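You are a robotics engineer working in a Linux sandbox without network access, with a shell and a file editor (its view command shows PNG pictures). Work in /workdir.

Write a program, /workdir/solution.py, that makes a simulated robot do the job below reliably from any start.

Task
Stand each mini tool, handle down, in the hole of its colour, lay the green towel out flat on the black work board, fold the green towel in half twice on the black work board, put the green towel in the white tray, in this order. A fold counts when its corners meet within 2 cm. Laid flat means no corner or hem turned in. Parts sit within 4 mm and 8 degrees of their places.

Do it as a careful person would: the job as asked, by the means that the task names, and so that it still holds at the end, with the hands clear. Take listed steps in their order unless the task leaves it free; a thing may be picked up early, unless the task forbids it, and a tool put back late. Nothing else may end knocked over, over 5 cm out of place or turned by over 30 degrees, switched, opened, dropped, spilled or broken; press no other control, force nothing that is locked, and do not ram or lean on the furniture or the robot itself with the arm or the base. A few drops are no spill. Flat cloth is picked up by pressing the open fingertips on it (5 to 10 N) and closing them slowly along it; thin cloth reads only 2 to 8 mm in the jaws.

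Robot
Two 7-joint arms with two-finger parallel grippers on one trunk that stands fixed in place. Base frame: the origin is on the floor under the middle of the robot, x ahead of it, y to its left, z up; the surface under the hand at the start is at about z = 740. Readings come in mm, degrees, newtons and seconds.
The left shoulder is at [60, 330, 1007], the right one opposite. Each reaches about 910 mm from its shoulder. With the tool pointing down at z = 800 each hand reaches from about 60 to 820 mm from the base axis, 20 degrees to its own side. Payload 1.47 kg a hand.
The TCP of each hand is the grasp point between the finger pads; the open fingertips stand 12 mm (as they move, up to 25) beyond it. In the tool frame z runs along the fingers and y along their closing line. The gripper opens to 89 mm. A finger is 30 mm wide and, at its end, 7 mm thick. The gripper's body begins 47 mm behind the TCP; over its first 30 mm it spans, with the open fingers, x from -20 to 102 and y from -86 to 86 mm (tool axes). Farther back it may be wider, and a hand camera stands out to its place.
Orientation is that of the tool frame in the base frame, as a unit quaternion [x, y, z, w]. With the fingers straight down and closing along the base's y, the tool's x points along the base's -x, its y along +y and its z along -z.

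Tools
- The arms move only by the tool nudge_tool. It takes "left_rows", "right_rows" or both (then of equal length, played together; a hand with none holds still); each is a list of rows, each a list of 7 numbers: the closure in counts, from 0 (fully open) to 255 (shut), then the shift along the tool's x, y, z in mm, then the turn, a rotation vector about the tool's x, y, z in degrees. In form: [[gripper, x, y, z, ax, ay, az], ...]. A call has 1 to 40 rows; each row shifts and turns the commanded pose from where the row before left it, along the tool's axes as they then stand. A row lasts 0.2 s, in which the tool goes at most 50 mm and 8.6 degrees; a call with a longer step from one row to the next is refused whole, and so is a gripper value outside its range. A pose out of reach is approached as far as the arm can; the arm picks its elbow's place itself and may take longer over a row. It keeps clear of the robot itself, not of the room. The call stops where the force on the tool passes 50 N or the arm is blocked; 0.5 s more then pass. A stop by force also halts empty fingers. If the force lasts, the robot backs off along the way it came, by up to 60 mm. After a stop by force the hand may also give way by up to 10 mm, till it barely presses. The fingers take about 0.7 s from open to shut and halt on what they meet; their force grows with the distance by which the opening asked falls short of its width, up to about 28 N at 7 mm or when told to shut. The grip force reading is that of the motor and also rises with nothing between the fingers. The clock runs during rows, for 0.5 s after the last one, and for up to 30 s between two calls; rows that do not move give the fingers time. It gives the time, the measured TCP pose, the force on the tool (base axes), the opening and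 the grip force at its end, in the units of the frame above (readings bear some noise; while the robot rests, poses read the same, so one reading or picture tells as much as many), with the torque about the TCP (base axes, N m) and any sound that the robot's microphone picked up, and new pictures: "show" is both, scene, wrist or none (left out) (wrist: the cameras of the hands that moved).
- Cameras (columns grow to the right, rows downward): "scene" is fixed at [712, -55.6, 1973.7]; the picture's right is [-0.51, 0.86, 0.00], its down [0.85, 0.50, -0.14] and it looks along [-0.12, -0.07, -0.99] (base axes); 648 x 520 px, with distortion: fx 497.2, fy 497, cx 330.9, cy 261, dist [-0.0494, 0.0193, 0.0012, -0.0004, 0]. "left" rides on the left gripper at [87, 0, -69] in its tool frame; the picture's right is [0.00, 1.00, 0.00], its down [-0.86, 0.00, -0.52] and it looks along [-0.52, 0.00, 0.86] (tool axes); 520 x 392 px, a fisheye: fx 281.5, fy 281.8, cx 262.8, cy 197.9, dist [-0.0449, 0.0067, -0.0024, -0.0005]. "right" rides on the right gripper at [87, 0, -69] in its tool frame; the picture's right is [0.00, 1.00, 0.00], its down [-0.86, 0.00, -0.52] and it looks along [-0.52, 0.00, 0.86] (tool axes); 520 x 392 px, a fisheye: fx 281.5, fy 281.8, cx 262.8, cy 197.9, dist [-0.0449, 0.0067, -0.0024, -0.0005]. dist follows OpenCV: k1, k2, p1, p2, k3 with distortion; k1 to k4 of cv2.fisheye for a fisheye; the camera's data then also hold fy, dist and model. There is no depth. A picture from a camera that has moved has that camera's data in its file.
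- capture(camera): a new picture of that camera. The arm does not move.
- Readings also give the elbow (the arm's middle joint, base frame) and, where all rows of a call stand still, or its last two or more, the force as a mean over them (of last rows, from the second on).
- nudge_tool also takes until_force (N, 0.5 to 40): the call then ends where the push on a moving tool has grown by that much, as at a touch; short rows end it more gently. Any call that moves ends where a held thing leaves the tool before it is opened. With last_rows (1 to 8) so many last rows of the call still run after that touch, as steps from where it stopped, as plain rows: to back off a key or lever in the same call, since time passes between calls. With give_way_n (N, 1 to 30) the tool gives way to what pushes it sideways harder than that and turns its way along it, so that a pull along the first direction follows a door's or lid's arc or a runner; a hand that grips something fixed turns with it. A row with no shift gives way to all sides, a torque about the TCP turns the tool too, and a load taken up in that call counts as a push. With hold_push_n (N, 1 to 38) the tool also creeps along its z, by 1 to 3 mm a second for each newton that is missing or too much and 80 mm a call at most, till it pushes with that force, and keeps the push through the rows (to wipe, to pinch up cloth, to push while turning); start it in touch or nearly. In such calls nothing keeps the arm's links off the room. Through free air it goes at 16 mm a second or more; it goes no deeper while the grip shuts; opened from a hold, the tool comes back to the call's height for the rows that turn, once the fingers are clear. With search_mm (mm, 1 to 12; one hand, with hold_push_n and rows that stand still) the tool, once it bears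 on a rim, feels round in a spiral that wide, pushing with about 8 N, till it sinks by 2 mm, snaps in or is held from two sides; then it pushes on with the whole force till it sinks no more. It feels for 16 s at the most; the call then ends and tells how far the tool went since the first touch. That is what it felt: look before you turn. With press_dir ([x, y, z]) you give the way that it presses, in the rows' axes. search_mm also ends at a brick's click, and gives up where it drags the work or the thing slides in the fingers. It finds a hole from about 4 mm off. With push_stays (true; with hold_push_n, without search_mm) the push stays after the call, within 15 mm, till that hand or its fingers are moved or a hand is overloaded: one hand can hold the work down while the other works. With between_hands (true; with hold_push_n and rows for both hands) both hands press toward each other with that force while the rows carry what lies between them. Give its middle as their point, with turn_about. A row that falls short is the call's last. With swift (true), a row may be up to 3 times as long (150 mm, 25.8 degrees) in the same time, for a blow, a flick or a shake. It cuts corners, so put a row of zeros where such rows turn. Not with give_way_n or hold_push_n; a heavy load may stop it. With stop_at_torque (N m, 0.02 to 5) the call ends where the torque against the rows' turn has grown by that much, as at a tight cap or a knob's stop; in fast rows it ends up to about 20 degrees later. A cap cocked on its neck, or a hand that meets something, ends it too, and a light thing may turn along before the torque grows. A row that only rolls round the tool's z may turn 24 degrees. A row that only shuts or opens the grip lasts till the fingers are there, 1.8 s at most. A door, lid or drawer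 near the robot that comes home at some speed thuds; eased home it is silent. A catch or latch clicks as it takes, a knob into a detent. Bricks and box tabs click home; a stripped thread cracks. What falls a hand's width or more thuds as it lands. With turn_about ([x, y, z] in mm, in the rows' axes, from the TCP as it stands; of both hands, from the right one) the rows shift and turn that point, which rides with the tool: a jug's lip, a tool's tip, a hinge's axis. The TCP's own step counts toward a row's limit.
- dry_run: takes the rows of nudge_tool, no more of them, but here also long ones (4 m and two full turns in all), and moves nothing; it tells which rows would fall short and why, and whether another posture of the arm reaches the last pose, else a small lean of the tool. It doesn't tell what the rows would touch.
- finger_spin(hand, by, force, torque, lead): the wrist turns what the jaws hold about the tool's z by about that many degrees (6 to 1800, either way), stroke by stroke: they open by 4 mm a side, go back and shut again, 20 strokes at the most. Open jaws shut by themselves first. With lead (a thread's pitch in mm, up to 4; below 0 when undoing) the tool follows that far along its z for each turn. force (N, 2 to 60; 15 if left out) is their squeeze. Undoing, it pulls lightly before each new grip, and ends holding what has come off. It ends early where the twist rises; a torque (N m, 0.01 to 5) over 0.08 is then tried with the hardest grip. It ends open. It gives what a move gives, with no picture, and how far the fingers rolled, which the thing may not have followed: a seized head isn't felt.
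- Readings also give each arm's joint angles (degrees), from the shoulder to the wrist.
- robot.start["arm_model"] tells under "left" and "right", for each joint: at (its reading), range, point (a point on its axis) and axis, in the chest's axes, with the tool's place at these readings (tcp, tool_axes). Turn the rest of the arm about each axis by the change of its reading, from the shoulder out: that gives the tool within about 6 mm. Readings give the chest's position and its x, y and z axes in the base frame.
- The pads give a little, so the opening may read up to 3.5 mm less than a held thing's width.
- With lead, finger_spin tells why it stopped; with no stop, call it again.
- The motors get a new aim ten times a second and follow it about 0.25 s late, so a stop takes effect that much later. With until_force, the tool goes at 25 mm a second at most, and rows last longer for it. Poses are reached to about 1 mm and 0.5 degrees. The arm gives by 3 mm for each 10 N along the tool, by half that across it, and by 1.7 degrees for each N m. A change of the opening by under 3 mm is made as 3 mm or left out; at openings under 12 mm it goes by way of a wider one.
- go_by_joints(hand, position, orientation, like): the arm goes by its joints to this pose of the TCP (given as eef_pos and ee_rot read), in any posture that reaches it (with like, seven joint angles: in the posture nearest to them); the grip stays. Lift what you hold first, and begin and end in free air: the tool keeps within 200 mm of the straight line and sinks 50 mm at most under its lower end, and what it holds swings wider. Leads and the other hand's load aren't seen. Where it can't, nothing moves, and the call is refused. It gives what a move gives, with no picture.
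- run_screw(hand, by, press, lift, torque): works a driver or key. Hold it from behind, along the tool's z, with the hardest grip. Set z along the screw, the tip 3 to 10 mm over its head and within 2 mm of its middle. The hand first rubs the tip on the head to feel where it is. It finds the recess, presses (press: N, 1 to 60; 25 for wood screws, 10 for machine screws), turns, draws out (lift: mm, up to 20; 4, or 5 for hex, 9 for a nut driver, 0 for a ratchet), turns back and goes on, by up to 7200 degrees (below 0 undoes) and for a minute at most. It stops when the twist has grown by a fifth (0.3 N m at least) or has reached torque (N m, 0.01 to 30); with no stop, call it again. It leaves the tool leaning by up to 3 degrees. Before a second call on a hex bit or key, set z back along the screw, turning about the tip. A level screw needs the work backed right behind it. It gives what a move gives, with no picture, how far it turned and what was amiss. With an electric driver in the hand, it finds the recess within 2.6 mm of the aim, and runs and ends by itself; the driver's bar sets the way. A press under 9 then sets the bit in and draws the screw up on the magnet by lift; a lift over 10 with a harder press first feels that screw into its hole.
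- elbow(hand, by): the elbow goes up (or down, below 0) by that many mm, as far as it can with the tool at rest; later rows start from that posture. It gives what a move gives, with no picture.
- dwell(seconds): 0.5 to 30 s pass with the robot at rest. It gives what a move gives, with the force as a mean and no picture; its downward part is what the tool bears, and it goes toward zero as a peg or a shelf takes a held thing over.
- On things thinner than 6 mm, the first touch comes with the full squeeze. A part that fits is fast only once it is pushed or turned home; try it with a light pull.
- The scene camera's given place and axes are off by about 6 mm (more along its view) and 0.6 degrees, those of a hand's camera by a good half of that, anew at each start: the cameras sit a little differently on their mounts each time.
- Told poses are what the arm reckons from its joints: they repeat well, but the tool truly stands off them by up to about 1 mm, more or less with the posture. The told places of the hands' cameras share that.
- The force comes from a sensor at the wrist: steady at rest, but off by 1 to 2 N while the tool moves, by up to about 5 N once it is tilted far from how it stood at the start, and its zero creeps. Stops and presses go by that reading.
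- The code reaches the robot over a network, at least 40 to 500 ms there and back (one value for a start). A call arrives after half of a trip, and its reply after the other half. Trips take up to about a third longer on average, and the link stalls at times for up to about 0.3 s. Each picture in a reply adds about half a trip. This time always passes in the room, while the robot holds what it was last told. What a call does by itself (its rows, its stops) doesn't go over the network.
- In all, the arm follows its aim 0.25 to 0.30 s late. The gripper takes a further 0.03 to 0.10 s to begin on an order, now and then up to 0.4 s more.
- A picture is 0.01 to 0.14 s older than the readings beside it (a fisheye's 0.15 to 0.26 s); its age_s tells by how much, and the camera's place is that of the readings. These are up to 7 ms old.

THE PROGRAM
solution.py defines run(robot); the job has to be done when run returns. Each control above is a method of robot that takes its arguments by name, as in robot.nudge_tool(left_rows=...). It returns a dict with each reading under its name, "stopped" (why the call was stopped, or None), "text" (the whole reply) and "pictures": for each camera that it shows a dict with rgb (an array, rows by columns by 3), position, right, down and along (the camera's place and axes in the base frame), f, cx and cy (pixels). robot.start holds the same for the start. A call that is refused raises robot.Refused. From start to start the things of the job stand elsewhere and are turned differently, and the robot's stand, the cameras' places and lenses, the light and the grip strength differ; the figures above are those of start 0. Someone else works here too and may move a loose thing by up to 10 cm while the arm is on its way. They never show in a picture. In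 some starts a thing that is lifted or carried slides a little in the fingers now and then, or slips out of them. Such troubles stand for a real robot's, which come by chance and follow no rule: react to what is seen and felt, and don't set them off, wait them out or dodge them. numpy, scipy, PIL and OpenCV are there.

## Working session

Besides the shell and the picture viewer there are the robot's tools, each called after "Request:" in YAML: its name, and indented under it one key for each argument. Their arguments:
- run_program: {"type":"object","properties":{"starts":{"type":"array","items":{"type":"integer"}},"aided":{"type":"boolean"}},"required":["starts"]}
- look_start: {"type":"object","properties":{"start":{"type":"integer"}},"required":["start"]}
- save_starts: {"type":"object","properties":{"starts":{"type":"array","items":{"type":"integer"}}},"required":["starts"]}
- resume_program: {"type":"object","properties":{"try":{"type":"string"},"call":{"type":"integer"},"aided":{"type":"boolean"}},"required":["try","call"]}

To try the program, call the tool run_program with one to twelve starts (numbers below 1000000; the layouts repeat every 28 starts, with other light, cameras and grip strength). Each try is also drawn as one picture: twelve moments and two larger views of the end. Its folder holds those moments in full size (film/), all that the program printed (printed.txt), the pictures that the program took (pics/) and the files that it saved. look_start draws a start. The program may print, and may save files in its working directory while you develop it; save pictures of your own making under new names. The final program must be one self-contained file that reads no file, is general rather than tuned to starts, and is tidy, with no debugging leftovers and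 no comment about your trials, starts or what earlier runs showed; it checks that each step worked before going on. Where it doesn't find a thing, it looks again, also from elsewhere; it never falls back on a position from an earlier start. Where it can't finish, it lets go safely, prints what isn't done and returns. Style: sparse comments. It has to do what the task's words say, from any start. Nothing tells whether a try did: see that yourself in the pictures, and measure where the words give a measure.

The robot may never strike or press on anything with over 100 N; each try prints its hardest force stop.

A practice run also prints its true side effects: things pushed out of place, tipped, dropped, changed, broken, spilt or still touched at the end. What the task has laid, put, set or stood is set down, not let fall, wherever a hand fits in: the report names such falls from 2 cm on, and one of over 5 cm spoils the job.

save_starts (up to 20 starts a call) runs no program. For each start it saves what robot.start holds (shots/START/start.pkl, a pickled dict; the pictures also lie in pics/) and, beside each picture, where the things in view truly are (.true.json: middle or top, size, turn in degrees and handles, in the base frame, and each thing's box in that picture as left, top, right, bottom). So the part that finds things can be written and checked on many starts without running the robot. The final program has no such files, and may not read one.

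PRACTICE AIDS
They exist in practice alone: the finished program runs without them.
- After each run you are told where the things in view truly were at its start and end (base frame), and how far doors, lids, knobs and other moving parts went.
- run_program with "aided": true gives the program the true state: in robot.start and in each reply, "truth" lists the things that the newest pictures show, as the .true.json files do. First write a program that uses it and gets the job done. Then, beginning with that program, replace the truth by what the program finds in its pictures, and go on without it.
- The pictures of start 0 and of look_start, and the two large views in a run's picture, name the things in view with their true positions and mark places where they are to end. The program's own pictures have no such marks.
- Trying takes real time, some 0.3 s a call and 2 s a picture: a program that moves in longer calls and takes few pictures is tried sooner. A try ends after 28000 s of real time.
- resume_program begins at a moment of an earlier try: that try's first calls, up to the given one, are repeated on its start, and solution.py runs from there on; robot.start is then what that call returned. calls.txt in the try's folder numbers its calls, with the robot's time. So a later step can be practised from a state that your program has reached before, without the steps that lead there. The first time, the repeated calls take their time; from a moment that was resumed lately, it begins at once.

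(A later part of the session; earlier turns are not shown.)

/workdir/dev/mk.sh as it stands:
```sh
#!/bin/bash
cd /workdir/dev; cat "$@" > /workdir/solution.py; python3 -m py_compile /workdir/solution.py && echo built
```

```bash
cd /workdir; ls; ls src dev; wc -l src/*.py; cat src/mk.sh src/b.sh src/rep.sh; cat src/core.py
```

```text
__pycache__
dev
pics
runs
shots
solution.py
src
start0
tmp
dev:
base.py
cl.py
e1.py
e2.py
e3.py
e4.py
e5.py
e6.py
e7.py
f2.py
f3.py
fake.py
ik_scoop.py
kin.py
mk.sh
model.py
off.py
sheet.py
t1.py
t2.py
t3.py
tab2.py
tv1.py
tv2.py
v1.py
zoom.py

src:
S.json
b.sh
core.py
core_v2.py
dbg.py
dbg_tools.py
dbg_towel.py
mk.sh
mkx.py
r.sh
rep.sh
see_tools.py
see_tools_v2.py
see_towel.py
see_towel_v2.py
tools.py
tools_v2.py
towel.py
towel_old.py
towel_v2.py
v.json
v0.json
x1.py
x10.py
x11.py
x12.py
x13.py
x14.py
x15.py
x16.py
x2.py
x3.py
x4.py
x5.py
x6.py
x7.py
x8.py
x9.py
xc.py
xr.py
xt.py
   317 src/core.py
   314 src/core_v2.py
    47 src/dbg.py
    22 src/dbg_tools.py
    21 src/dbg_towel.py
    14 src/mkx.py
   171 src/see_tools.py
   157 src/see_tools_v2.py
    94 src/see_towel.py
    82 src/see_towel_v2.py
   281 src/tools.py
   202 src/tools_v2.py
   349 src/towel.py
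   244 src/towel_old.py
   306 src/towel_v2.py
   116 src/x1.py
    25 src/x10.py
    31 src/x11.py
    28 src/x12.py
    13 src/x13.py
    14 src/x14.py
    14 src/x15.py
    13 src/x16.py
    15 src/x2.py
   127 src/x3.py
    59 src/x4.py
    16 src/x5.py
    13 src/x6.py
    26 src/x7.py
    19 src/x8.py
    24 src/x9.py
   105 src/xc.py
    11 src/xr.py
    13 src/xt.py
  3303 total
cd /workdir/src; python3 mkx.py v.json core.py dbg.py see_tools.py tools.py dbg_tools.py see_towel.py towel.py dbg_towel.py x5.py
#!/bin/bash
# b.sh xfile start 'json'
cd /workdir/src; echo "{\"$2\": $3}" > v.json; python3 mkx.py v.json core.py dbg.py see_tools.py tools.py see_towel.py towel.py dbg_towel.py xt.py $1 >/dev/null
#!/bin/bash
cd /workdir; date; for d in runs/$1_start*; do echo "== ${d#runs/}"; grep -hE "${2:-^\{|GAP|stopped|Error|Trouble|raised|protr|Refused}" $d/log.txt | sed -E "s/p\[[^]]*\] F\[[^]]*\] //g; s/'//g; s/hem \[.*protrusion/protr/; s/ +/ /g; s/ real [0-9]+//" | tr '\n' ';' ; echo; done
import copy
import itertools
import math

import cv2
import numpy as np
from scipy.optimize import least_squares
from scipy.spatial.transform import Rotation

X, Y, Z = np.eye(3)
HANDS = ("left", "right")
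FULL_OPEN = 88.7
CAMERA, CAMERA_TILT = np.array([87.0, 0, -69]), 31
UPRIGHT = (0, 10, 0, 90, 0, 80)
CRUISE = 990
ELBOW_BEND = 44  # a straighter elbow can tip over to its other side


class Trouble(Exception):
    pass


def unit(v):
    v = np.asarray(v, float)
    return v / (np.linalg.norm(v) + 1e-12)


def norm(v):
    return float(np.linalg.norm(v))


def flat(v):
    return np.array([v[0], v[1], 0.0])


def at_height(p, z):
    return np.array([p[0], p[1], float(z)])


def heading(v):
    return math.degrees(math.atan2(v[1], v[0]))


def turn(axis, degrees):
    x, y, z = unit(axis)
    k = np.array([[0, -z, y], [z, 0, -x], [-y, x, 0]])
    t = math.radians(degrees)
    return np.eye(3) + math.sin(t) * k + (1 - math.cos(t)) * k @ k


def rotvec(R):
    return Rotation.from_matrix(R).as_rotvec()


def frame(camera_side, fingers=-Z):
    """Tool orientation with the fingers along `fingers` and the camera toward `camera_side`."""
    z = unit(fingers)
    x = unit(camera_side - z * (camera_side @ z))
    return np.column_stack([x, np.cross(z, x), z])


def finger_reach(width):
    return float(np.interp(width, [0, 12, 26, 37, 54, 72.5, 88.8], [24.8, 25.3, 25.2, 24.3, 22.3, 18.6, 12.3]))


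def between(a, b, step, degrees):
    return max(1, math.ceil(norm(b[0] - a[0]) / step), math.ceil(math.degrees(norm(rotvec(a[1].T @ b[1]))) / degrees))


def blend(a, b, n):
    w = rotvec(a[1].T @ b[1])
    return [(a[0] + (b[0] - a[0]) * k / n, a[1] @ Rotation.from_rotvec(w * k / n).as_matrix()) for k in range(1, n + 1)]


class Camera:
    def __init__(self, picture, opening=None):
        self.opening = opening
        self.rgb = np.ascontiguousarray(picture["rgb"], dtype=np.uint8)
        self.pos = np.array(picture["position"], float)
        axes = np.array([picture["right"], picture["down"], picture["along"]], float).T
        self.R = Rotation.from_matrix(axes).as_matrix()
        self.f = np.array([picture["f"], picture.get("fy", picture["f"])], float)
        self.c = np.array([picture["cx"], picture["cy"]], float)
        self.k = np.array(picture.get("dist", np.zeros(5)), float)
        self.fisheye = picture.get("model") == "fisheye"

    def corrected(self, error):
        """This camera shifted (mm) and turned (degrees) along its own axes."""
        other = copy.copy(self)
        other.pos = self.pos + self.R @ error[:3]
        other.R = self.R @ Rotation.from_rotvec(error[3:], degrees=True).as_matrix()
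        return other

    def project(self, points):
        points = np.asarray(points, float)
        q = (points.reshape(-1, 3) - self.pos) @ self.R
        k = self.k
        if self.fisheye:
            r = np.hypot(q[:, 0], q[:, 1]) + 1e-9
            t = np.minimum(np.arctan2(r, q[:, 2]), 1.5)
            t2 = t * t
            uv = q[:, :2] * (t * (1 + t2 * (k[0] + t2 * (k[1] + t2 * (k[2] + t2 * k[3])))) / r)[:, None]
        else:
            x, y = np.clip(q[:, :2] / np.maximum(q[:, 2:], 1), -2, 2).T
            r = x * x + y * y
            g = 1 + r * (k[0] + r * (k[1] + r * k[4]))
            uv = np.column_stack([x * g + 2 * k[2] * x * y + k[3] * (r + 2 * x * x),
                                  y * g + k[2] * (r + 2 * y * y) + 2 * k[3] * x * y])
        return (uv * self.f + self.c).reshape(points.shape[:-1] + (2,))

    def rays(self, pixels):
        K = np.array([[self.f[0], 0, self.c[0]], [0, self.f[1], self.c[1]], [0, 0, 1]])
        undo = cv2.fisheye.undistortPoints if self.fisheye else cv2.undistortPoints
        xy = undo(np.asarray(pixels, float).reshape(-1, 1, 2), K, self.k).reshape(-1, 2)
        d = np.column_stack([xy, np.ones(len(xy))]) @ self.R.T
        return d / np.linalg.norm(d, axis=1, keepdims=True)

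    def on_level(self, pixels, z):
        d = self.rays(pixels)
        return self.pos + d * ((z - self.pos[2]) / np.minimum(d[:, 2], -1e-3))[:, None]

    def sees(self, points):
        """Whether the points fall in the picture and clear of the camera's own gripper."""
        uv = self.project(points)
        inside = ((uv > 2) & (uv < np.array(self.rgb.shape[1::-1]) - 3)).all(-1)
        if self.opening is None:
            return inside
        across, down = np.moveaxis((uv - self.c) / self.f, -1, 0)
        gap = (abs(across) < self.opening / 290 - 0.03) & (down < 0.5)
        tips = 0.14 + np.clip(1.3 * abs(abs(across) - 0.45) - 0.05, 0, 0.25) if self.opening > 80 else 0.08
        return inside & (np.hypot(across, down) < 0.97) & (gap | (down < tips))

    def sample(self, points, image=None):
        uv = self.project(points).astype(np.float32)
        return cv2.remap(self.rgb if image is None else image, uv[..., 0], uv[..., 1], cv2.INTER_LINEAR)


class Grid:
    """Points of a level patch: rows run along `u`, columns to its left."""

    def __init__(self, centre, half_u, half_v, step, u=X):
        self.u, self.v, self.step = unit(flat(u)), unit(np.cross(Z, u)), step
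        self.origin = np.asarray(centre, float) - self.u * half_u - self.v * half_v
        rows, cols = np.mgrid[:int(2 * half_u / step) + 1, :int(2 * half_v / step) + 1]
        self.points = self.point(np.stack([cols, rows], -1))

    def point(self, cell):
        cell = np.asarray(cell, float) * self.step
        return self.origin + cell[..., 1:] * self.u + cell[..., :1] * self.v


class Arm:
    def __init__(self, start, hand):
        m = start["arm_model"][hand]
        chest, axes = np.array(start["chest position"], float), np.array(start["chest axes"], float)
        self.home, self.limits = np.array(m["at"], float), np.array(m["range"], float) + [5, -5]
        self.limits[3, 0] = ELBOW_BEND
        self.points = np.array(m["point"]) @ axes + chest
        self.axes = np.array([unit(a) for a in np.array(m["axis"]) @ axes])
        self.tcp = np.array(m["tcp"]) @ axes + chest
        self.R = Rotation.from_matrix((np.array(m["tool_axes"]) @ axes).T).as_matrix()
        self.shoulder = self.points[0]

    def forward(self, q):
        R, t = np.eye(3), np.zeros(3)
        points, axes = np.zeros((7, 3)), np.zeros((7, 3))
        for i in range(7):
            points[i], axes[i] = R @ self.points[i] + t, R @ self.axes[i]
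            S = turn(axes[i], q[i] - self.home[i])
            R, t = S @ R, S @ (t - points[i]) + points[i]
        return R @ self.tcp + t, R @ self.R, points, axes

    def solve(self, q, p, R, rounds=12):
        q = np.array(q, float)
        for _ in range(rounds):
            p0, R0, points, axes = self.forward(q)
            error = np.r_[p - p0, 200 * rotvec(R @ R0.T)]
            if norm(error) < 0.5:
                break
            J = np.r_[np.cross(axes, p0 - points).T, 200 * axes.T]
            for _ in range(3):
                d = np.degrees(J.T @ np.linalg.solve(J @ J.T + 100 * np.eye(6), error))
                stuck = ((q + d < self.limits[:, 0]) & (d < 0)) | ((q + d > self.limits[:, 1]) & (d > 0))
                if not stuck.any():
                    break
                J[:, stuck] = 0
            q = np.clip(q + d * min(1, 15 / (abs(d).max() + 1e-9)), self.limits[:, 0], self.limits[:, 1])
        return q, norm(error)

    def follow(self, q, poses):
        """Joint angles along straight moves through `poses`, and the largest miss."""
        trace, miss, last = [np.array(q, float)], 0.0, self.forward(q)[:2]
        for pose in poses:
            for p, R in blend(last, pose, between(last, pose, 40, 10)):
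                q, error = self.solve(trace[-1], p, R)
                trace.append(q)
                miss = max(miss, error)
            last = pose
        return np.array(trace), miss


class Robot:
    def __init__(self, robot):
        self.api, self.state, self.pictures = robot, robot.start, {}
        self.arms = {h: Arm(robot.start, h) for h in HANDS}
        self.asked = {h: self.width(h) for h in HANDS}
        self.mount_error = {name: np.zeros(6) for name in (*HANDS, "scene")}
        self.note(robot.start)

    def note(self, reply):
        if "left_eef_pos" in reply:
            self.state = reply
        for name, picture in (reply.get("pictures") or {}).items():
            cam = Camera(picture, self.width(name) if name in HANDS else None)
            self.pictures[name] = cam.corrected(self.mount_error[name])
        return reply

    def pose(self, h):
        return np.array(self.state[h + "_eef_pos"], float), Rotation.from_quat(self.state[h + "_ee_rot"]).as_matrix()

    def joints(self, h):
        return np.array(self.state[h + "_joint angles"], float)

    def width(self, h):
        return float(self.state[h + "_gripper_width"])

    def force(self, h):
        return np.array(self.state[h + "_contact_force"], float)

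    def look(self, camera):
        self.note(self.api.capture(camera=camera))
        return self.pictures[camera]

    @staticmethod
    def row(width, shift=(0, 0, 0), spin=(0, 0, 0)):
        return [float(np.clip(255 * (1 - width / FULL_OPEN), 0, 255)), *map(float, shift), *map(float, spin)]

    def play(self, rows, show="none", **options):
        return self.note(self.api.nudge_tool(**{h + "_rows": r for h, r in rows.items()}, show=show, **options))

    def go(self, goals, step=45, degrees=8, width=None, look=False, **options):
        """Straight moves through each hand's poses; returns why it stopped early, or None."""
        self.asked.update(width or {})
        last = {h: self.pose(h) for h in goals}
        path = {h: [] for h in goals}
        for poses in zip(*goals.values()):
            n = max(between(last[h], pose, step, degrees) for h, pose in zip(goals, poses))
            for h, pose in zip(goals, poses):
                path[h] += blend(last[h], pose, n)
                last[h] = pose
        if look:
            path = {h: poses + poses[-1:] * 3 for h, poses in path.items()}
        total = len(next(iter(path.values())))
        for first in range(0, total, 40):
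            rows = {}
            for h in goals:
                poses = [self.pose(h)] + path[h][first:first + 40]
                rows[h] = [self.row(self.asked[h], R.T @ (q - p), np.degrees(rotvec(R.T @ S)))
                           for (p, R), (q, S) in zip(poses, poses[1:])]
            reply = self.play(rows, "wrist" if look and first + 40 >= total else "none", **options)
            if reply["stopped"]:
                return reply["stopped"]
            if any(norm(self.pose(h)[0] - path[h][:first + 40][-1][0]) > 12 for h in goals):
                return "fell short"
        return None

    def move(self, goals, **options):
        why = self.go(goals, **options)
        if why:
            raise Trouble("a move ended early: " + why)

    def shift(self, shifts, n=1, width=None, rest=0, show="none", **options):
        """Shifts from the commanded pose in `n` rows, easing the grip to `width` on the way."""
        rows = {}
        for h, shift in shifts.items():
            begin, end = self.asked[h], self.asked[h] if width is None else width
            step = self.pose(h)[1].T @ shift / n
            rows[h] = [self.row(begin + (end - begin) * (k + 1) / n, step) for k in range(n)] + [self.row(end)] * rest
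            self.asked[h] = end
        return self.play(rows, show, **options)

    def posture(self, h, pose, seed=UPRIGHT):
        """Joint angles near `seed` that reach the pose, or None."""
        arm, found = self.arms[h], []
        for roll in (-120, 0, 120):
            trace, miss = arm.follow([*seed, roll], [pose])
            if miss < 1:
                found.append(trace[-1])
        return min(found, key=lambda q: abs(q[2] - seed[2]) + abs(q[4] - seed[4]) + abs(q[6]), default=None)

    def fly(self, h, pose, seed=UPRIGHT, width=None, look=True):
        """Goes to a pose high above the work, by the joints if a straight move would end in a poor posture."""
        q = self.posture(h, pose, seed)
        if q is None:
            raise Trouble("a pose is out of reach")
        trace, miss = self.arms[h].follow(self.joints(h), [pose])
        if miss > 1 or abs(trace[-1] - q).max() > 35:
            p, R = self.pose(h)
            if p[2] < CRUISE:
                self.go({h: [(at_height(p, CRUISE), R)]})
            try:
                self.note(self.api.go_by_joints(hand=h, position=[float(c) for c in pose[0]], like=[float(a) for a in q],
                                                orientation=Rotation.from_matrix(pose[1]).as_quat().tolist()))
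            except self.api.Refused:
                print("No way by the joints; going straight.")
        self.move({h: [pose]}, width=width and {h: width}, look=look)
        return self.pictures.get(h)

    def viewpoint(self, h, target, height, side, above_centre=15):
        """A pose that shows `target` from as nearly overhead as the arm allows, the camera toward `side`."""
        back = unit(flat(self.arms[h].shoulder - target))
        for distance in range(0, 500, 30):
            eye = target + Z * height + back * distance
            R = frame(side, target - eye) @ turn(Y, CAMERA_TILT - above_centre)
            if self.posture(h, (eye - R @ CAMERA - back * 15, R)) is not None:
                return eye - R @ CAMERA, R
        raise Trouble("a place is out of sight")
```

```bash
cd /workdir; cat src/see_tools.py src/tools.py
```

```text
BOARD = 749.0
BLOCK_TOP, BLOCK_HALF = BOARD + 40, np.array([134.0, 38.0])
HOLES = np.array([[-112 + 32 * k, 16 if k % 2 else -16, 0] for k in range(8)], float)
HOLE_DEPTH, RING_RADIUS = 32, 14.5
HANDLE_LENGTH, HANDLE_RADIUS = 80, 7


def tint(rgb):
    rgb = np.asarray(rgb, np.float32) + 2
    return rgb / rgb.sum(-1, keepdims=True)


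def tint_gap(rgb, colour, pale):
    """Distance in tint to `colour`, which sheen may bleach and shade may deepen."""
    seen, wanted = tint(rgb) - 1 / 3, tint(colour) - 1 / 3
    strength = np.clip(seen @ wanted / (wanted @ wanted + 1e-9), pale, 1.6)
    return np.linalg.norm(seen - strength[..., None] * wanted, axis=-1)


def peaks(score, size, count):
    rows, cols = np.nonzero(score == cv2.dilate(score, np.ones((size, size), np.uint8)))
    order = np.argsort(-score[rows, cols])[:count]
    return np.column_stack([cols, rows])[order]


def trace_ring(cam, centre):
    """The ring's exact centre, the share of its rim that is seen, and its colour."""
    angles, radii = np.arange(36) * math.pi / 18, np.arange(11, 18.1, 0.25)
    out = np.column_stack([np.cos(angles), np.sin(angles), 0 * angles])
    for _ in range(3):
        rays = cam.sample(centre + out[:, None] * radii[:, None]).astype(np.float32)
        edge = np.linalg.norm(np.gradient(cv2.GaussianBlur(rays, (7, 1), 0), axis=1), axis=-1)
        miss = radii[edge.argmax(1)] - RING_RADIUS
        shift = np.zeros(3)
        for tolerance in (3, 1.5, 1):
            good = (abs(miss - out @ shift) < tolerance) & (edge.max(1) > 1)
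            shift = np.linalg.solve(out[good].T @ out[good] + 0.2 * np.eye(3), out[good].T @ miss[good])
        centre = centre + shift
    return centre, good.mean(), np.median(rays[good, 3], axis=0) if good.any() else np.zeros(3)


def ring_colour(cam, centre):
    out = np.array([turn(Z, angle) @ X for angle in range(0, 360, 10)])
    return np.median(cam.sample(centre + out[:, None] * 11.75).reshape(-1, 3).astype(np.float32), axis=0)


def find_rings(cam, around, half):
    grid = Grid(at_height(around, BLOCK_TOP), half, half, 1.5)
    image = np.sqrt(cam.sample(grid.points).astype(np.float32))
    gx, gy = cv2.Sobel(image, -1, 1, 0), cv2.Sobel(image, -1, 0, 1)
    xx, yy, xy = (gx * gx).sum(-1), (gy * gy).sum(-1), (gx * gy).sum(-1)
    y, x = np.mgrid[-12:13, -12:13] * grid.step
    r, angle = np.hypot(x, y), np.arctan2(y, x)
    rims = np.exp(-(r - RING_RADIUS) ** 2 / 2) + np.exp(-(r - 8.5) ** 2 / 2)
    score = (cv2.filter2D((xx - yy) / (xx + yy + 20), -1, rims * np.cos(2 * angle))
             + cv2.filter2D(2 * xy / (xx + yy + 20), -1, rims * np.sin(2 * angle)))
    rings = [trace_ring(cam, grid.point(cell)) for cell in peaks(score, 13, 16)]
    return [(centre, colour) for centre, share, colour in rings if share > 0.6]


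def fit_pose(model, seen):
    a, b = model - model.mean(0), seen - seen.mean(0)
    R = turn(Z, math.degrees(math.atan2(np.cross(a, b)[:, 2].sum(), (a * b).sum())))
    return seen.mean(0) - R @ model.mean(0), R


class Block:
    def __init__(self, centre, R, rings):
        self.centre, self.R, self.rings = centre, R, rings
        self.holes = centre + HOLES @ R.T

    def clearance(self, point):
        return float((abs((point - self.centre) @ self.R)[:2] - BLOCK_HALF).max())


def find_block(cam, around, half, colours=None):
    """The block that fits most rings; with `colours`, only rings of the hole's colour count."""
    rings = find_rings(cam, around, half)
    if len(rings) < 3:
        return None
    centres = np.array([centre for centre, _ in rings])
    fits = np.ones((8, len(rings)), bool)
    if colours is not None:
        gaps = np.array([tint_gap([colour for _, colour in rings], c, 0.4) for c in colours])
        fits = gaps < gaps.min(0) + 0.03
    best = {}
    for i, j in itertools.combinations(range(len(rings)), 2):
        apart = norm(centres[i] - centres[j])
        for k, m in itertools.permutations(range(8), 2):
            if fits[k, i] and fits[m, j] and abs(norm(HOLES[k] - HOLES[m]) - apart) < 2 + apart / 30:
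                centre, R = fit_pose(HOLES[[k, m]], centres[[i, j]])
                if colours is not None or R[0, 0] > 0:
                    near = np.linalg.norm((centre + HOLES @ R.T)[:, None] - centres, axis=-1) < 5
                    best = max(best, dict(zip(*np.nonzero(near & fits))), key=len)
    if len(best) < (7 if colours is None else 3):
        return None
    return Block(*fit_pose(HOLES[list(best)], centres[list(best.values())]), {k: rings[i] for k, i in best.items()})


def calibrate(views):
    """Mount errors that make all (hand, camera, block) views agree, and the block they then show."""
    marks = [(HANDS.index(h), cam, HOLES[list(block.rings)], cam.project([c for c, _ in block.rings.values()]))
             for h, cam, block in views]
    spread = np.tile([3, 3, 3, 0.4, 0.4, 0.4], 2)

    def misses(x):
        centre, R = x[12:15], turn(Z, x[15])
        seen = [cam.corrected(x[6 * k:6 * k + 6]).on_level(pixels, centre[2]) - centre - holes @ R.T
                for k, cam, holes, pixels in marks]
        return np.r_[np.concatenate(seen)[:, :2].ravel(), x[:12] / spread, centre[2] - BLOCK_TOP]

    first = views[0][2]
    x = least_squares(misses, np.r_[np.zeros(12), first.centre, heading(first.R[:, 0])], loss="soft_l1").x
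    return dict(zip(HANDS, (x[:6], x[6:12]))), Block(at_height(x[12:14], BLOCK_TOP), turn(Z, x[15]), first.rings)


def handle_likeness(image, colours, k):
    gaps = np.array([tint_gap(image, c, 0.95) for c in colours])
    light = image.astype(np.float32).max(-1)
    least = 0.5 if np.ptp(tint(colours[k])) < 0.1 else 0.25
    bright = np.clip((light / colours[k].max() - least) / 0.1 + 0.5, 0, 1)
    return (bright * np.clip(2 - gaps[k] / 0.04, 0, 1) * (gaps[k] < gaps.min(0) + 0.01)).astype(np.float32)


def find_handle(cam, colours, k, around, half, z=BOARD + HANDLE_RADIUS):
    """Middle of the lying handle of colour `k` and its direction toward the tool's head, or None."""
    grid = Grid(at_height(around, z), half, half, 2)
    like, seen = handle_likeness(cam.sample(grid.points), colours, k), cam.sees(grid.points)
    like, unknown = like * seen, np.maximum(like, ~seen)
    y, x = np.mgrid[-25:26, -25:26] * grid.step
    best = (0, None, None)
    for angle in np.radians(np.arange(0, 180, 7.5)):
        along, across = abs(y * math.cos(angle) + x * math.sin(angle)), abs(x * math.cos(angle) - y * math.sin(angle))
        bar, beside = (along < 40) & (across < 5.5), (along < 40) & (abs(across - 13) < 3)
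        beyond = (abs(along - 47) < 3) & (across < 5.5)
        scores = (cv2.filter2D(like, -1, bar / bar.sum() - 0.4 * beyond / beyond.sum())
                  - cv2.filter2D(unknown, -1, 1.5 * beside / beside.sum()))
        _, score, _, cell = cv2.minMaxLoc(scores)
        if score > best[0]:
            best = (score, grid.point(cell), grid.u * math.cos(angle) + grid.v * math.sin(angle))
    score, middle, axis = best
    if score < 0.45:
        return None
    for _ in range(3):
        patch = Grid(middle, 70, 11, 1, axis)
        like = handle_likeness(cam.sample(patch.points), colours, k)
        full = np.clip(like.sum(1) / 12, 1e-3, 1)
        first = int(np.convolve(full, np.ones(HANDLE_LENGTH + 6), "valid").argmax())
        rows = np.arange(first, first + HANDLE_LENGTH + 6)
        sides = (like[rows] @ np.arange(23)) / (like[rows].sum(1) + 1e-6)
        centre = np.average(rows, weights=full[rows])
        slope, offset = np.polyfit(rows - centre, sides, 1, w=full[rows])
        middle, axis = patch.point([offset, centre]), unit(patch.u + slope * patch.v)
    if full[rows].sum() < 0.75 * HANDLE_LENGTH:
        return None
    points = Grid(middle, 66, 19, 1, axis).points
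    image = np.sqrt(cam.sample(points).astype(np.float32))
    left, right = image[:, :3].mean(1, keepdims=True), image[:, -3:].mean(1, keepdims=True)
    neck = (np.minimum(abs(image - left).sum(-1), abs(image - right).sum(-1)) * cam.sees(points))[:, 13:-13].max(1)
    return middle, axis if np.median(neck[-21:]) > np.median(neck[:21]) else -axis


def handle_in_place(cam, middle, axis):
    """Whether both ends of a gripped handle look like its middle."""
    def colour(offset):
        return np.median(cam.sample(Grid(middle + axis * offset + Z * 4, 2, 3, 1, axis).points).reshape(-1, 3), axis=0)

    inner = colour(0)
    return all(tint_gap(end, inner, 0.6) < 0.06 and 0.5 < (end.max() + 1) / (inner.max() + 1) < 2 for end in (colour(-30), colour(32)))


GRIP_AT = 62  # from the handle's end
TOOL_OPENING = 30


def park(bot, h):
    side = 1 if h == "left" else -1
    p, R = bot.pose(h)
    if p[2] < 940:
        bot.go({h: [(at_height(p, 950), R)]})
    bot.fly(h, (np.array([400.0, 380 * side, 1020]), frame(-Y * side)), width=FULL_OPEN)


class Tools:
    """Stands the tools in the block with the left hand."""

    def __init__(self, bot):
        self.bot, self.block, self.colours = bot, None, None
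        self.lying, self.homes, self.standing, self.regripped = {}, {}, set(), set()

    def view(self, target, height, side=-Y, hand="left"):
        return self.bot.fly(hand, self.bot.viewpoint(hand, target, height, side), width=FULL_OPEN)

    def survey(self):
        """Finds the block and its colours, and sets both hand cameras right by its rings."""
        bot = self.bot
        bot.mount_error.update(dict.fromkeys(HANDS, np.zeros(6)))
        for x, y in ((600, 100), (600, 280), (600, -100), (480, 100), (720, 100)):
            block = find_block(self.view(np.array([x, y, BOARD]), 380), [x, y], 330)
            if block:
                break
        else:
            raise Trouble("the tool block is not in sight")
        views, centre = [], block.centre
        cam = self.view(centre + Y * 45, 270)
        block = find_block(cam, centre, 260)
        if not block:
            raise Trouble("the holes are not in sight")
        self.colours = np.array([ring_colour(cam, hole) for hole in block.holes])
        overview = cam

        def add(hand, cam):
            seen = find_block(cam, block.centre, 260, self.colours)
            if seen and norm(seen.centre - block.centre) > 18:
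                raise Trouble("the block has been moved")
            if seen:
                views.append((hand, cam, seen))

        add("left", cam)
        add("left", self.view(block.centre, 230, X))
        add("left", bot.fly("left", (block.centre + [-30, 150, 130], frame(Z, [0.2, -1, -0.25]))))
        park(bot, "left")
        for side in (Y, X):
            add("right", self.view(block.centre - Y * 40, 260, side, "right"))
        park(bot, "right")
        bot.mount_error.update(calibrate(views)[0])
        self.block = calibrate(views)[1]
        overview = overview.corrected(bot.mount_error["left"])
        self.lying = {k: find_handle(overview, self.colours, k, self.block.centre + Y * 100, 280) for k in range(8)}

    def track_block(self, cam):
        """Follows the block if it has been moved; False if the picture doesn't show it."""
        seen = find_block(cam, self.block.centre, 260, self.colours)
        if seen and max(norm(ring - self.block.holes[k]) for k, (ring, _) in seen.rings.items()) > 3:
            self.block = seen
        return seen is not None

    def lift_block(self):
        bot = self.bot
        for _ in range(3):
            block = self.block
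            p, R = at_height(block.centre, BOARD + 31), frame(-block.R[:, 0] * np.sign(block.R[0, 0]))
            bot.fly("left", (at_height(p - X * 60, CRUISE), R), width=FULL_OPEN, look=False)
            bot.move({"left": [(p + Z * 110, R)]}, look=True)
            if self.track_block(bot.pictures["left"]) and norm(self.block.centre - block.centre) < 4:
                break
        bot.move({"left": [(p + Z * 30, R)]}, step=30)
        bot.shift({"left": -Z * 30}, 6, until_force=8)
        if bot.pose("left")[0][2] < p[2] + 5:
            bot.shift({"left": 0 * Z}, 4, width=60, rest=2)
        if abs(bot.width("left") - 2 * BLOCK_HALF[1]) > 5:
            self.lower_block()
            raise Trouble("the block can't be gripped")
        bot.shift({"left": Z * 10}, 4)

    def lower_block(self):
        bot = self.bot
        bot.shift({"left": Z * (BOARD + 28 - bot.pose("left")[0][2])}, 10, until_force=9)
        bot.shift({"left": Z}, 3, width=FULL_OPEN, rest=2)
        bot.shift({"left": Z * 60}, 4)
        park(bot, "left")

    def search(self, k):
        for dx, dy, side in ((0, 110, -Y), (-120, 200, -Y), (0, -90, -Y), (130, 150, X), (-180, 0, X), (0, 0, Y)):
            target = at_height(self.block.centre + [dx, dy, 0], BOARD)
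            cam = self.view(target, 340, side)
            self.track_block(cam)
            found = find_handle(cam, self.colours, k, target, 340)
            if found:
                return found
        raise Trouble("a tool is not in sight")

    def grasp_pose(self, middle, axis):
        """Fingertips down beside the handle, leaning about it as little as the reach allows."""
        spot = middle + axis * (GRIP_AT - HANDLE_LENGTH / 2)
        outward = np.sign(np.cross(axis, -Z) @ (spot - self.bot.arms["left"].shoulder))
        for lean in range(0, 26, 2):
            R = turn(axis, lean * outward) @ frame(axis, axis * -0.05 - Z)
            lowest = (TOOL_OPENING / 2 + 5) * math.sin(math.radians(lean)) + 0.8
            p = spot - R[:, 2] * (finger_reach(TOOL_OPENING) + (HANDLE_RADIUS - lowest) / R[2, 2])
            if self.bot.posture("left", (p + Z * 80, R)) is not None:
                return p, R
        raise Trouble("a tool is out of reach")

    def hover(self, pose):
        """Brings the hand over a lying tool, clear of those that stand, and looks."""
        bot, (p, R) = self.bot, pose
        goal = (p + Z * 80 - flat(R[:, 0]) * 22, R)
        trace, miss = bot.arms["left"].follow(bot.joints("left"), [goal])
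        beside = [self.side() @ (point - self.block.centre) > 62 for point in
                  (goal[0], goal[0] + R @ CAMERA, bot.pose("left")[0])]
        if miss > 1 or abs(trace[-1] - bot.posture("left", goal)).max() > 50 or not all(beside):
            here, S = bot.pose("left")
            if here[2] < 940:
                bot.go({"left": [(at_height(here, 950), S)]})
            high = at_height(goal[0], CRUISE)
            while bot.posture("left", (high, R)) is None and high[0] > 300:
                high = high - X * 25
            bot.fly("left", (high, R))
            bot.move({"left": [(at_height(goal[0], 900), R)]})
        bot.move({"left": [goal]}, width={"left": TOOL_OPENING}, look=True)
        return bot.pictures["left"]

    def side(self):
        """Across the block, toward the left arm's side."""
        across = self.block.R[:, 1]
        return across * np.sign(across @ (self.bot.arms["left"].shoulder - self.block.centre + Y * 600))

    def pick(self, k):
        """Grips tool `k`; returns its handle's end and its axis in the hand's frame."""
        bot = self.bot
        for _ in range(4):
            expected = self.lying[k] or self.search(k)
            cam = self.hover(self.grasp_pose(*expected))
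            self.lying[k] = found = find_handle(cam, self.colours, k, expected[0], 150)
            if found and norm(found[0] - expected[0]) < 15 and abs(found[1] @ expected[1]) > 0.96:
                break
        else:
            raise Trouble("a tool can't be made out")
        middle, axis = found[0], found[1] * np.sign(found[1] @ expected[1])
        p, R = self.grasp_pose(middle, axis)
        bot.move({"left": [(p + Z * 50, R), (p + Z * 28, R)]}, step=30)
        steps = (5, 5, 5, 4, 3, 2, *[1.2] * 16, -0.7)
        rows = [bot.row(TOOL_OPENING, R.T @ -Z * step) for step in steps] + [bot.row(14), bot.row(0), bot.row(0)]
        bot.play({"left": rows}, "wrist", until_force=2.5, last_rows=4)
        bot.asked["left"] = 0
        q, S = bot.pose("left")
        middle = middle + Z * (q[2] - p[2]) * (q[2] < p[2] - 5)
        askew = k not in self.regripped and not handle_in_place(bot.pictures["left"], middle, axis)
        if askew:
            self.regripped.add(k)
        if askew or not 12 < bot.width("left") < 17 or q[2] > p[2] + 6:
            self.let_go()
            raise Trouble("the grasp missed")
        self.homes.setdefault(k, (q, S))
        self.lying[k] = None
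        grip = Z * (middle[2] - q[2]) / S[2, 2]
        along = unit(S.T @ axis * [1, 0, 1])
        return grip - along * ((q + S @ grip - middle) @ axis + HANDLE_LENGTH / 2), along

    def let_go(self):
        self.bot.shift({"left": Z}, 2, width=TOOL_OPENING, rest=2)
        self.bot.shift({"left": Z * 70}, 3)

    def upright(self, k, end, along, height, back=0):
        """The pose that holds the tool upright, its end `height` over its hole."""
        toward = turn(Z, 10) @ -self.side()
        R = frame(Z, toward) @ np.array([along, Y, np.cross(along, Y)])
        return self.block.holes[k] + Z * height + self.side() * back - R @ end, R

    @staticmethod
    def way_up(pose, sight):
        p, R = pose
        return [(p + Z * 25, R), (at_height(p, sight[0][2]), blend(pose, sight, 2)[0][1]), sight]

    def insert(self, k, end, along):
        """Lowers the held tool to the bottom of its hole; False if it isn't there."""
        bot = self.bot

        def depth():
            p, R = bot.pose("left")
            return BLOCK_TOP - (p + R @ end)[2]

        def push(force):
            way = HOLE_DEPTH + 10 - depth()
            return bot.shift({"left": -Z * way}, math.ceil(way / 2.5), until_force=force)["stopped"]

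        bot.move({"left": [self.upright(k, end, along, 35, 10), self.upright(k, end, along, 14)]}, step=30)
        for force in (4, 8):
            touched = push(force)
            self.mark('push %.1f' % depth())
            if depth() > HOLE_DEPTH - 12:
                return bool(touched)
        bot.play({"left": [bot.row(0)] * 3}, hold_push_n=6, search_mm=8,
                 press_dir=[float(c) for c in bot.pose("left")[1].T @ -Z])
        self.mark('search %.1f' % depth())
        return depth() > HOLE_DEPTH / 2

    def stand(self, k):
        bot = self.bot
        end, along = self.pick(k)
        sight = self.upright(k, end, along, 40, 110)
        try:
            p, R = bot.pose("left")
            if R[:, 0] @ self.side() > -0.7 or self.side() @ (p - self.block.centre) < 90:
                bot.move({"left": [(p + Z * 25, R), (at_height(p, 950), R)]}, step=35)
                bot.fly("left", (at_height(sight[0], CRUISE), frame(-self.side())), look=False)
            bot.move({"left": self.way_up(bot.pose("left"), sight)}, step=35, look=True)
            for _ in range(3):
                self.track_block(bot.pictures["left"])
                if self.insert(k, end, along):
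                    break
                bot.move({"left": [self.upright(k, end, along, 40), self.upright(k, end, along, 40, 110)]}, step=30, look=True)
            else:
                raise Trouble("a tool didn't go into its hole")
        except Trouble:
            self.put_back(k, sight)
            raise
        bot.shift({"left": Z}, 2, width=26, rest=2)
        q, S = bot.pose("left")
        away = -flat(S[:, 2])
        bot.move({"left": [(q + away * 45 + Z * 3, S), (q + away * 105 + Z * 45, S)]}, step=28, look=True)
        self.track_block(bot.pictures["left"])
        if not self.stands(bot.pictures["left"], k):
            raise Trouble("a tool isn't in its hole")
        self.standing.add(k)

    def put_back(self, k, sight):
        """Lays a tool that is still held down where it was first taken up."""
        bot = self.bot
        p, R = bot.pose("left")
        if bot.width("left") > 10:
            bot.go({"left": [(at_height(p, sight[0][2]), R), *self.way_up(self.homes[k], sight)[::-1]]}, step=30)
            bot.shift({"left": -Z * 27}, 14, until_force=3)
        self.let_go()

    def stands(self, cam, k):
        points = self.block.holes[k] + Z * np.arange(12.0, 44, 2)[:, None, None] + np.arange(-2.0, 3)[:, None] * cam.R[:, 0]
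        colour = np.median(cam.sample(points).reshape(-1, 3), axis=0)
        gaps = [float(tint_gap(colour, c, 0.7)) for c in self.colours]
        return gaps[k] < min(0.08, min(gaps) + 0.02)

    def mark(self, tag):
        pass

    def run(self):
        """Fills the row of holes that is farther from the hand first; a tool that fails waits for the rest of its row."""
        for row in (-1, 1):
            tools = [k for k in range(8) if row * self.side() @ self.block.R @ HOLES[k] > 0]
            for _ in range(3):
                for k in sorted(set(tools) - self.standing, key=lambda k: -self.block.holes[k][0]):
                    try:
                        attempt(lambda: self.stand(k), 2)
                    except Trouble as trouble:
                        print("Left for later:", trouble)
        park(self.bot, "left")
        if len(self.standing) < 8:
            raise Trouble("not all tools stand in their holes")


def attempt(step, times, recover=None):
    for left in reversed(range(times)):
        try:
            return step()
        except Trouble as trouble:
            if not left:
                raise
            print("Trying again:", trouble)
            if recover:
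                recover()
```

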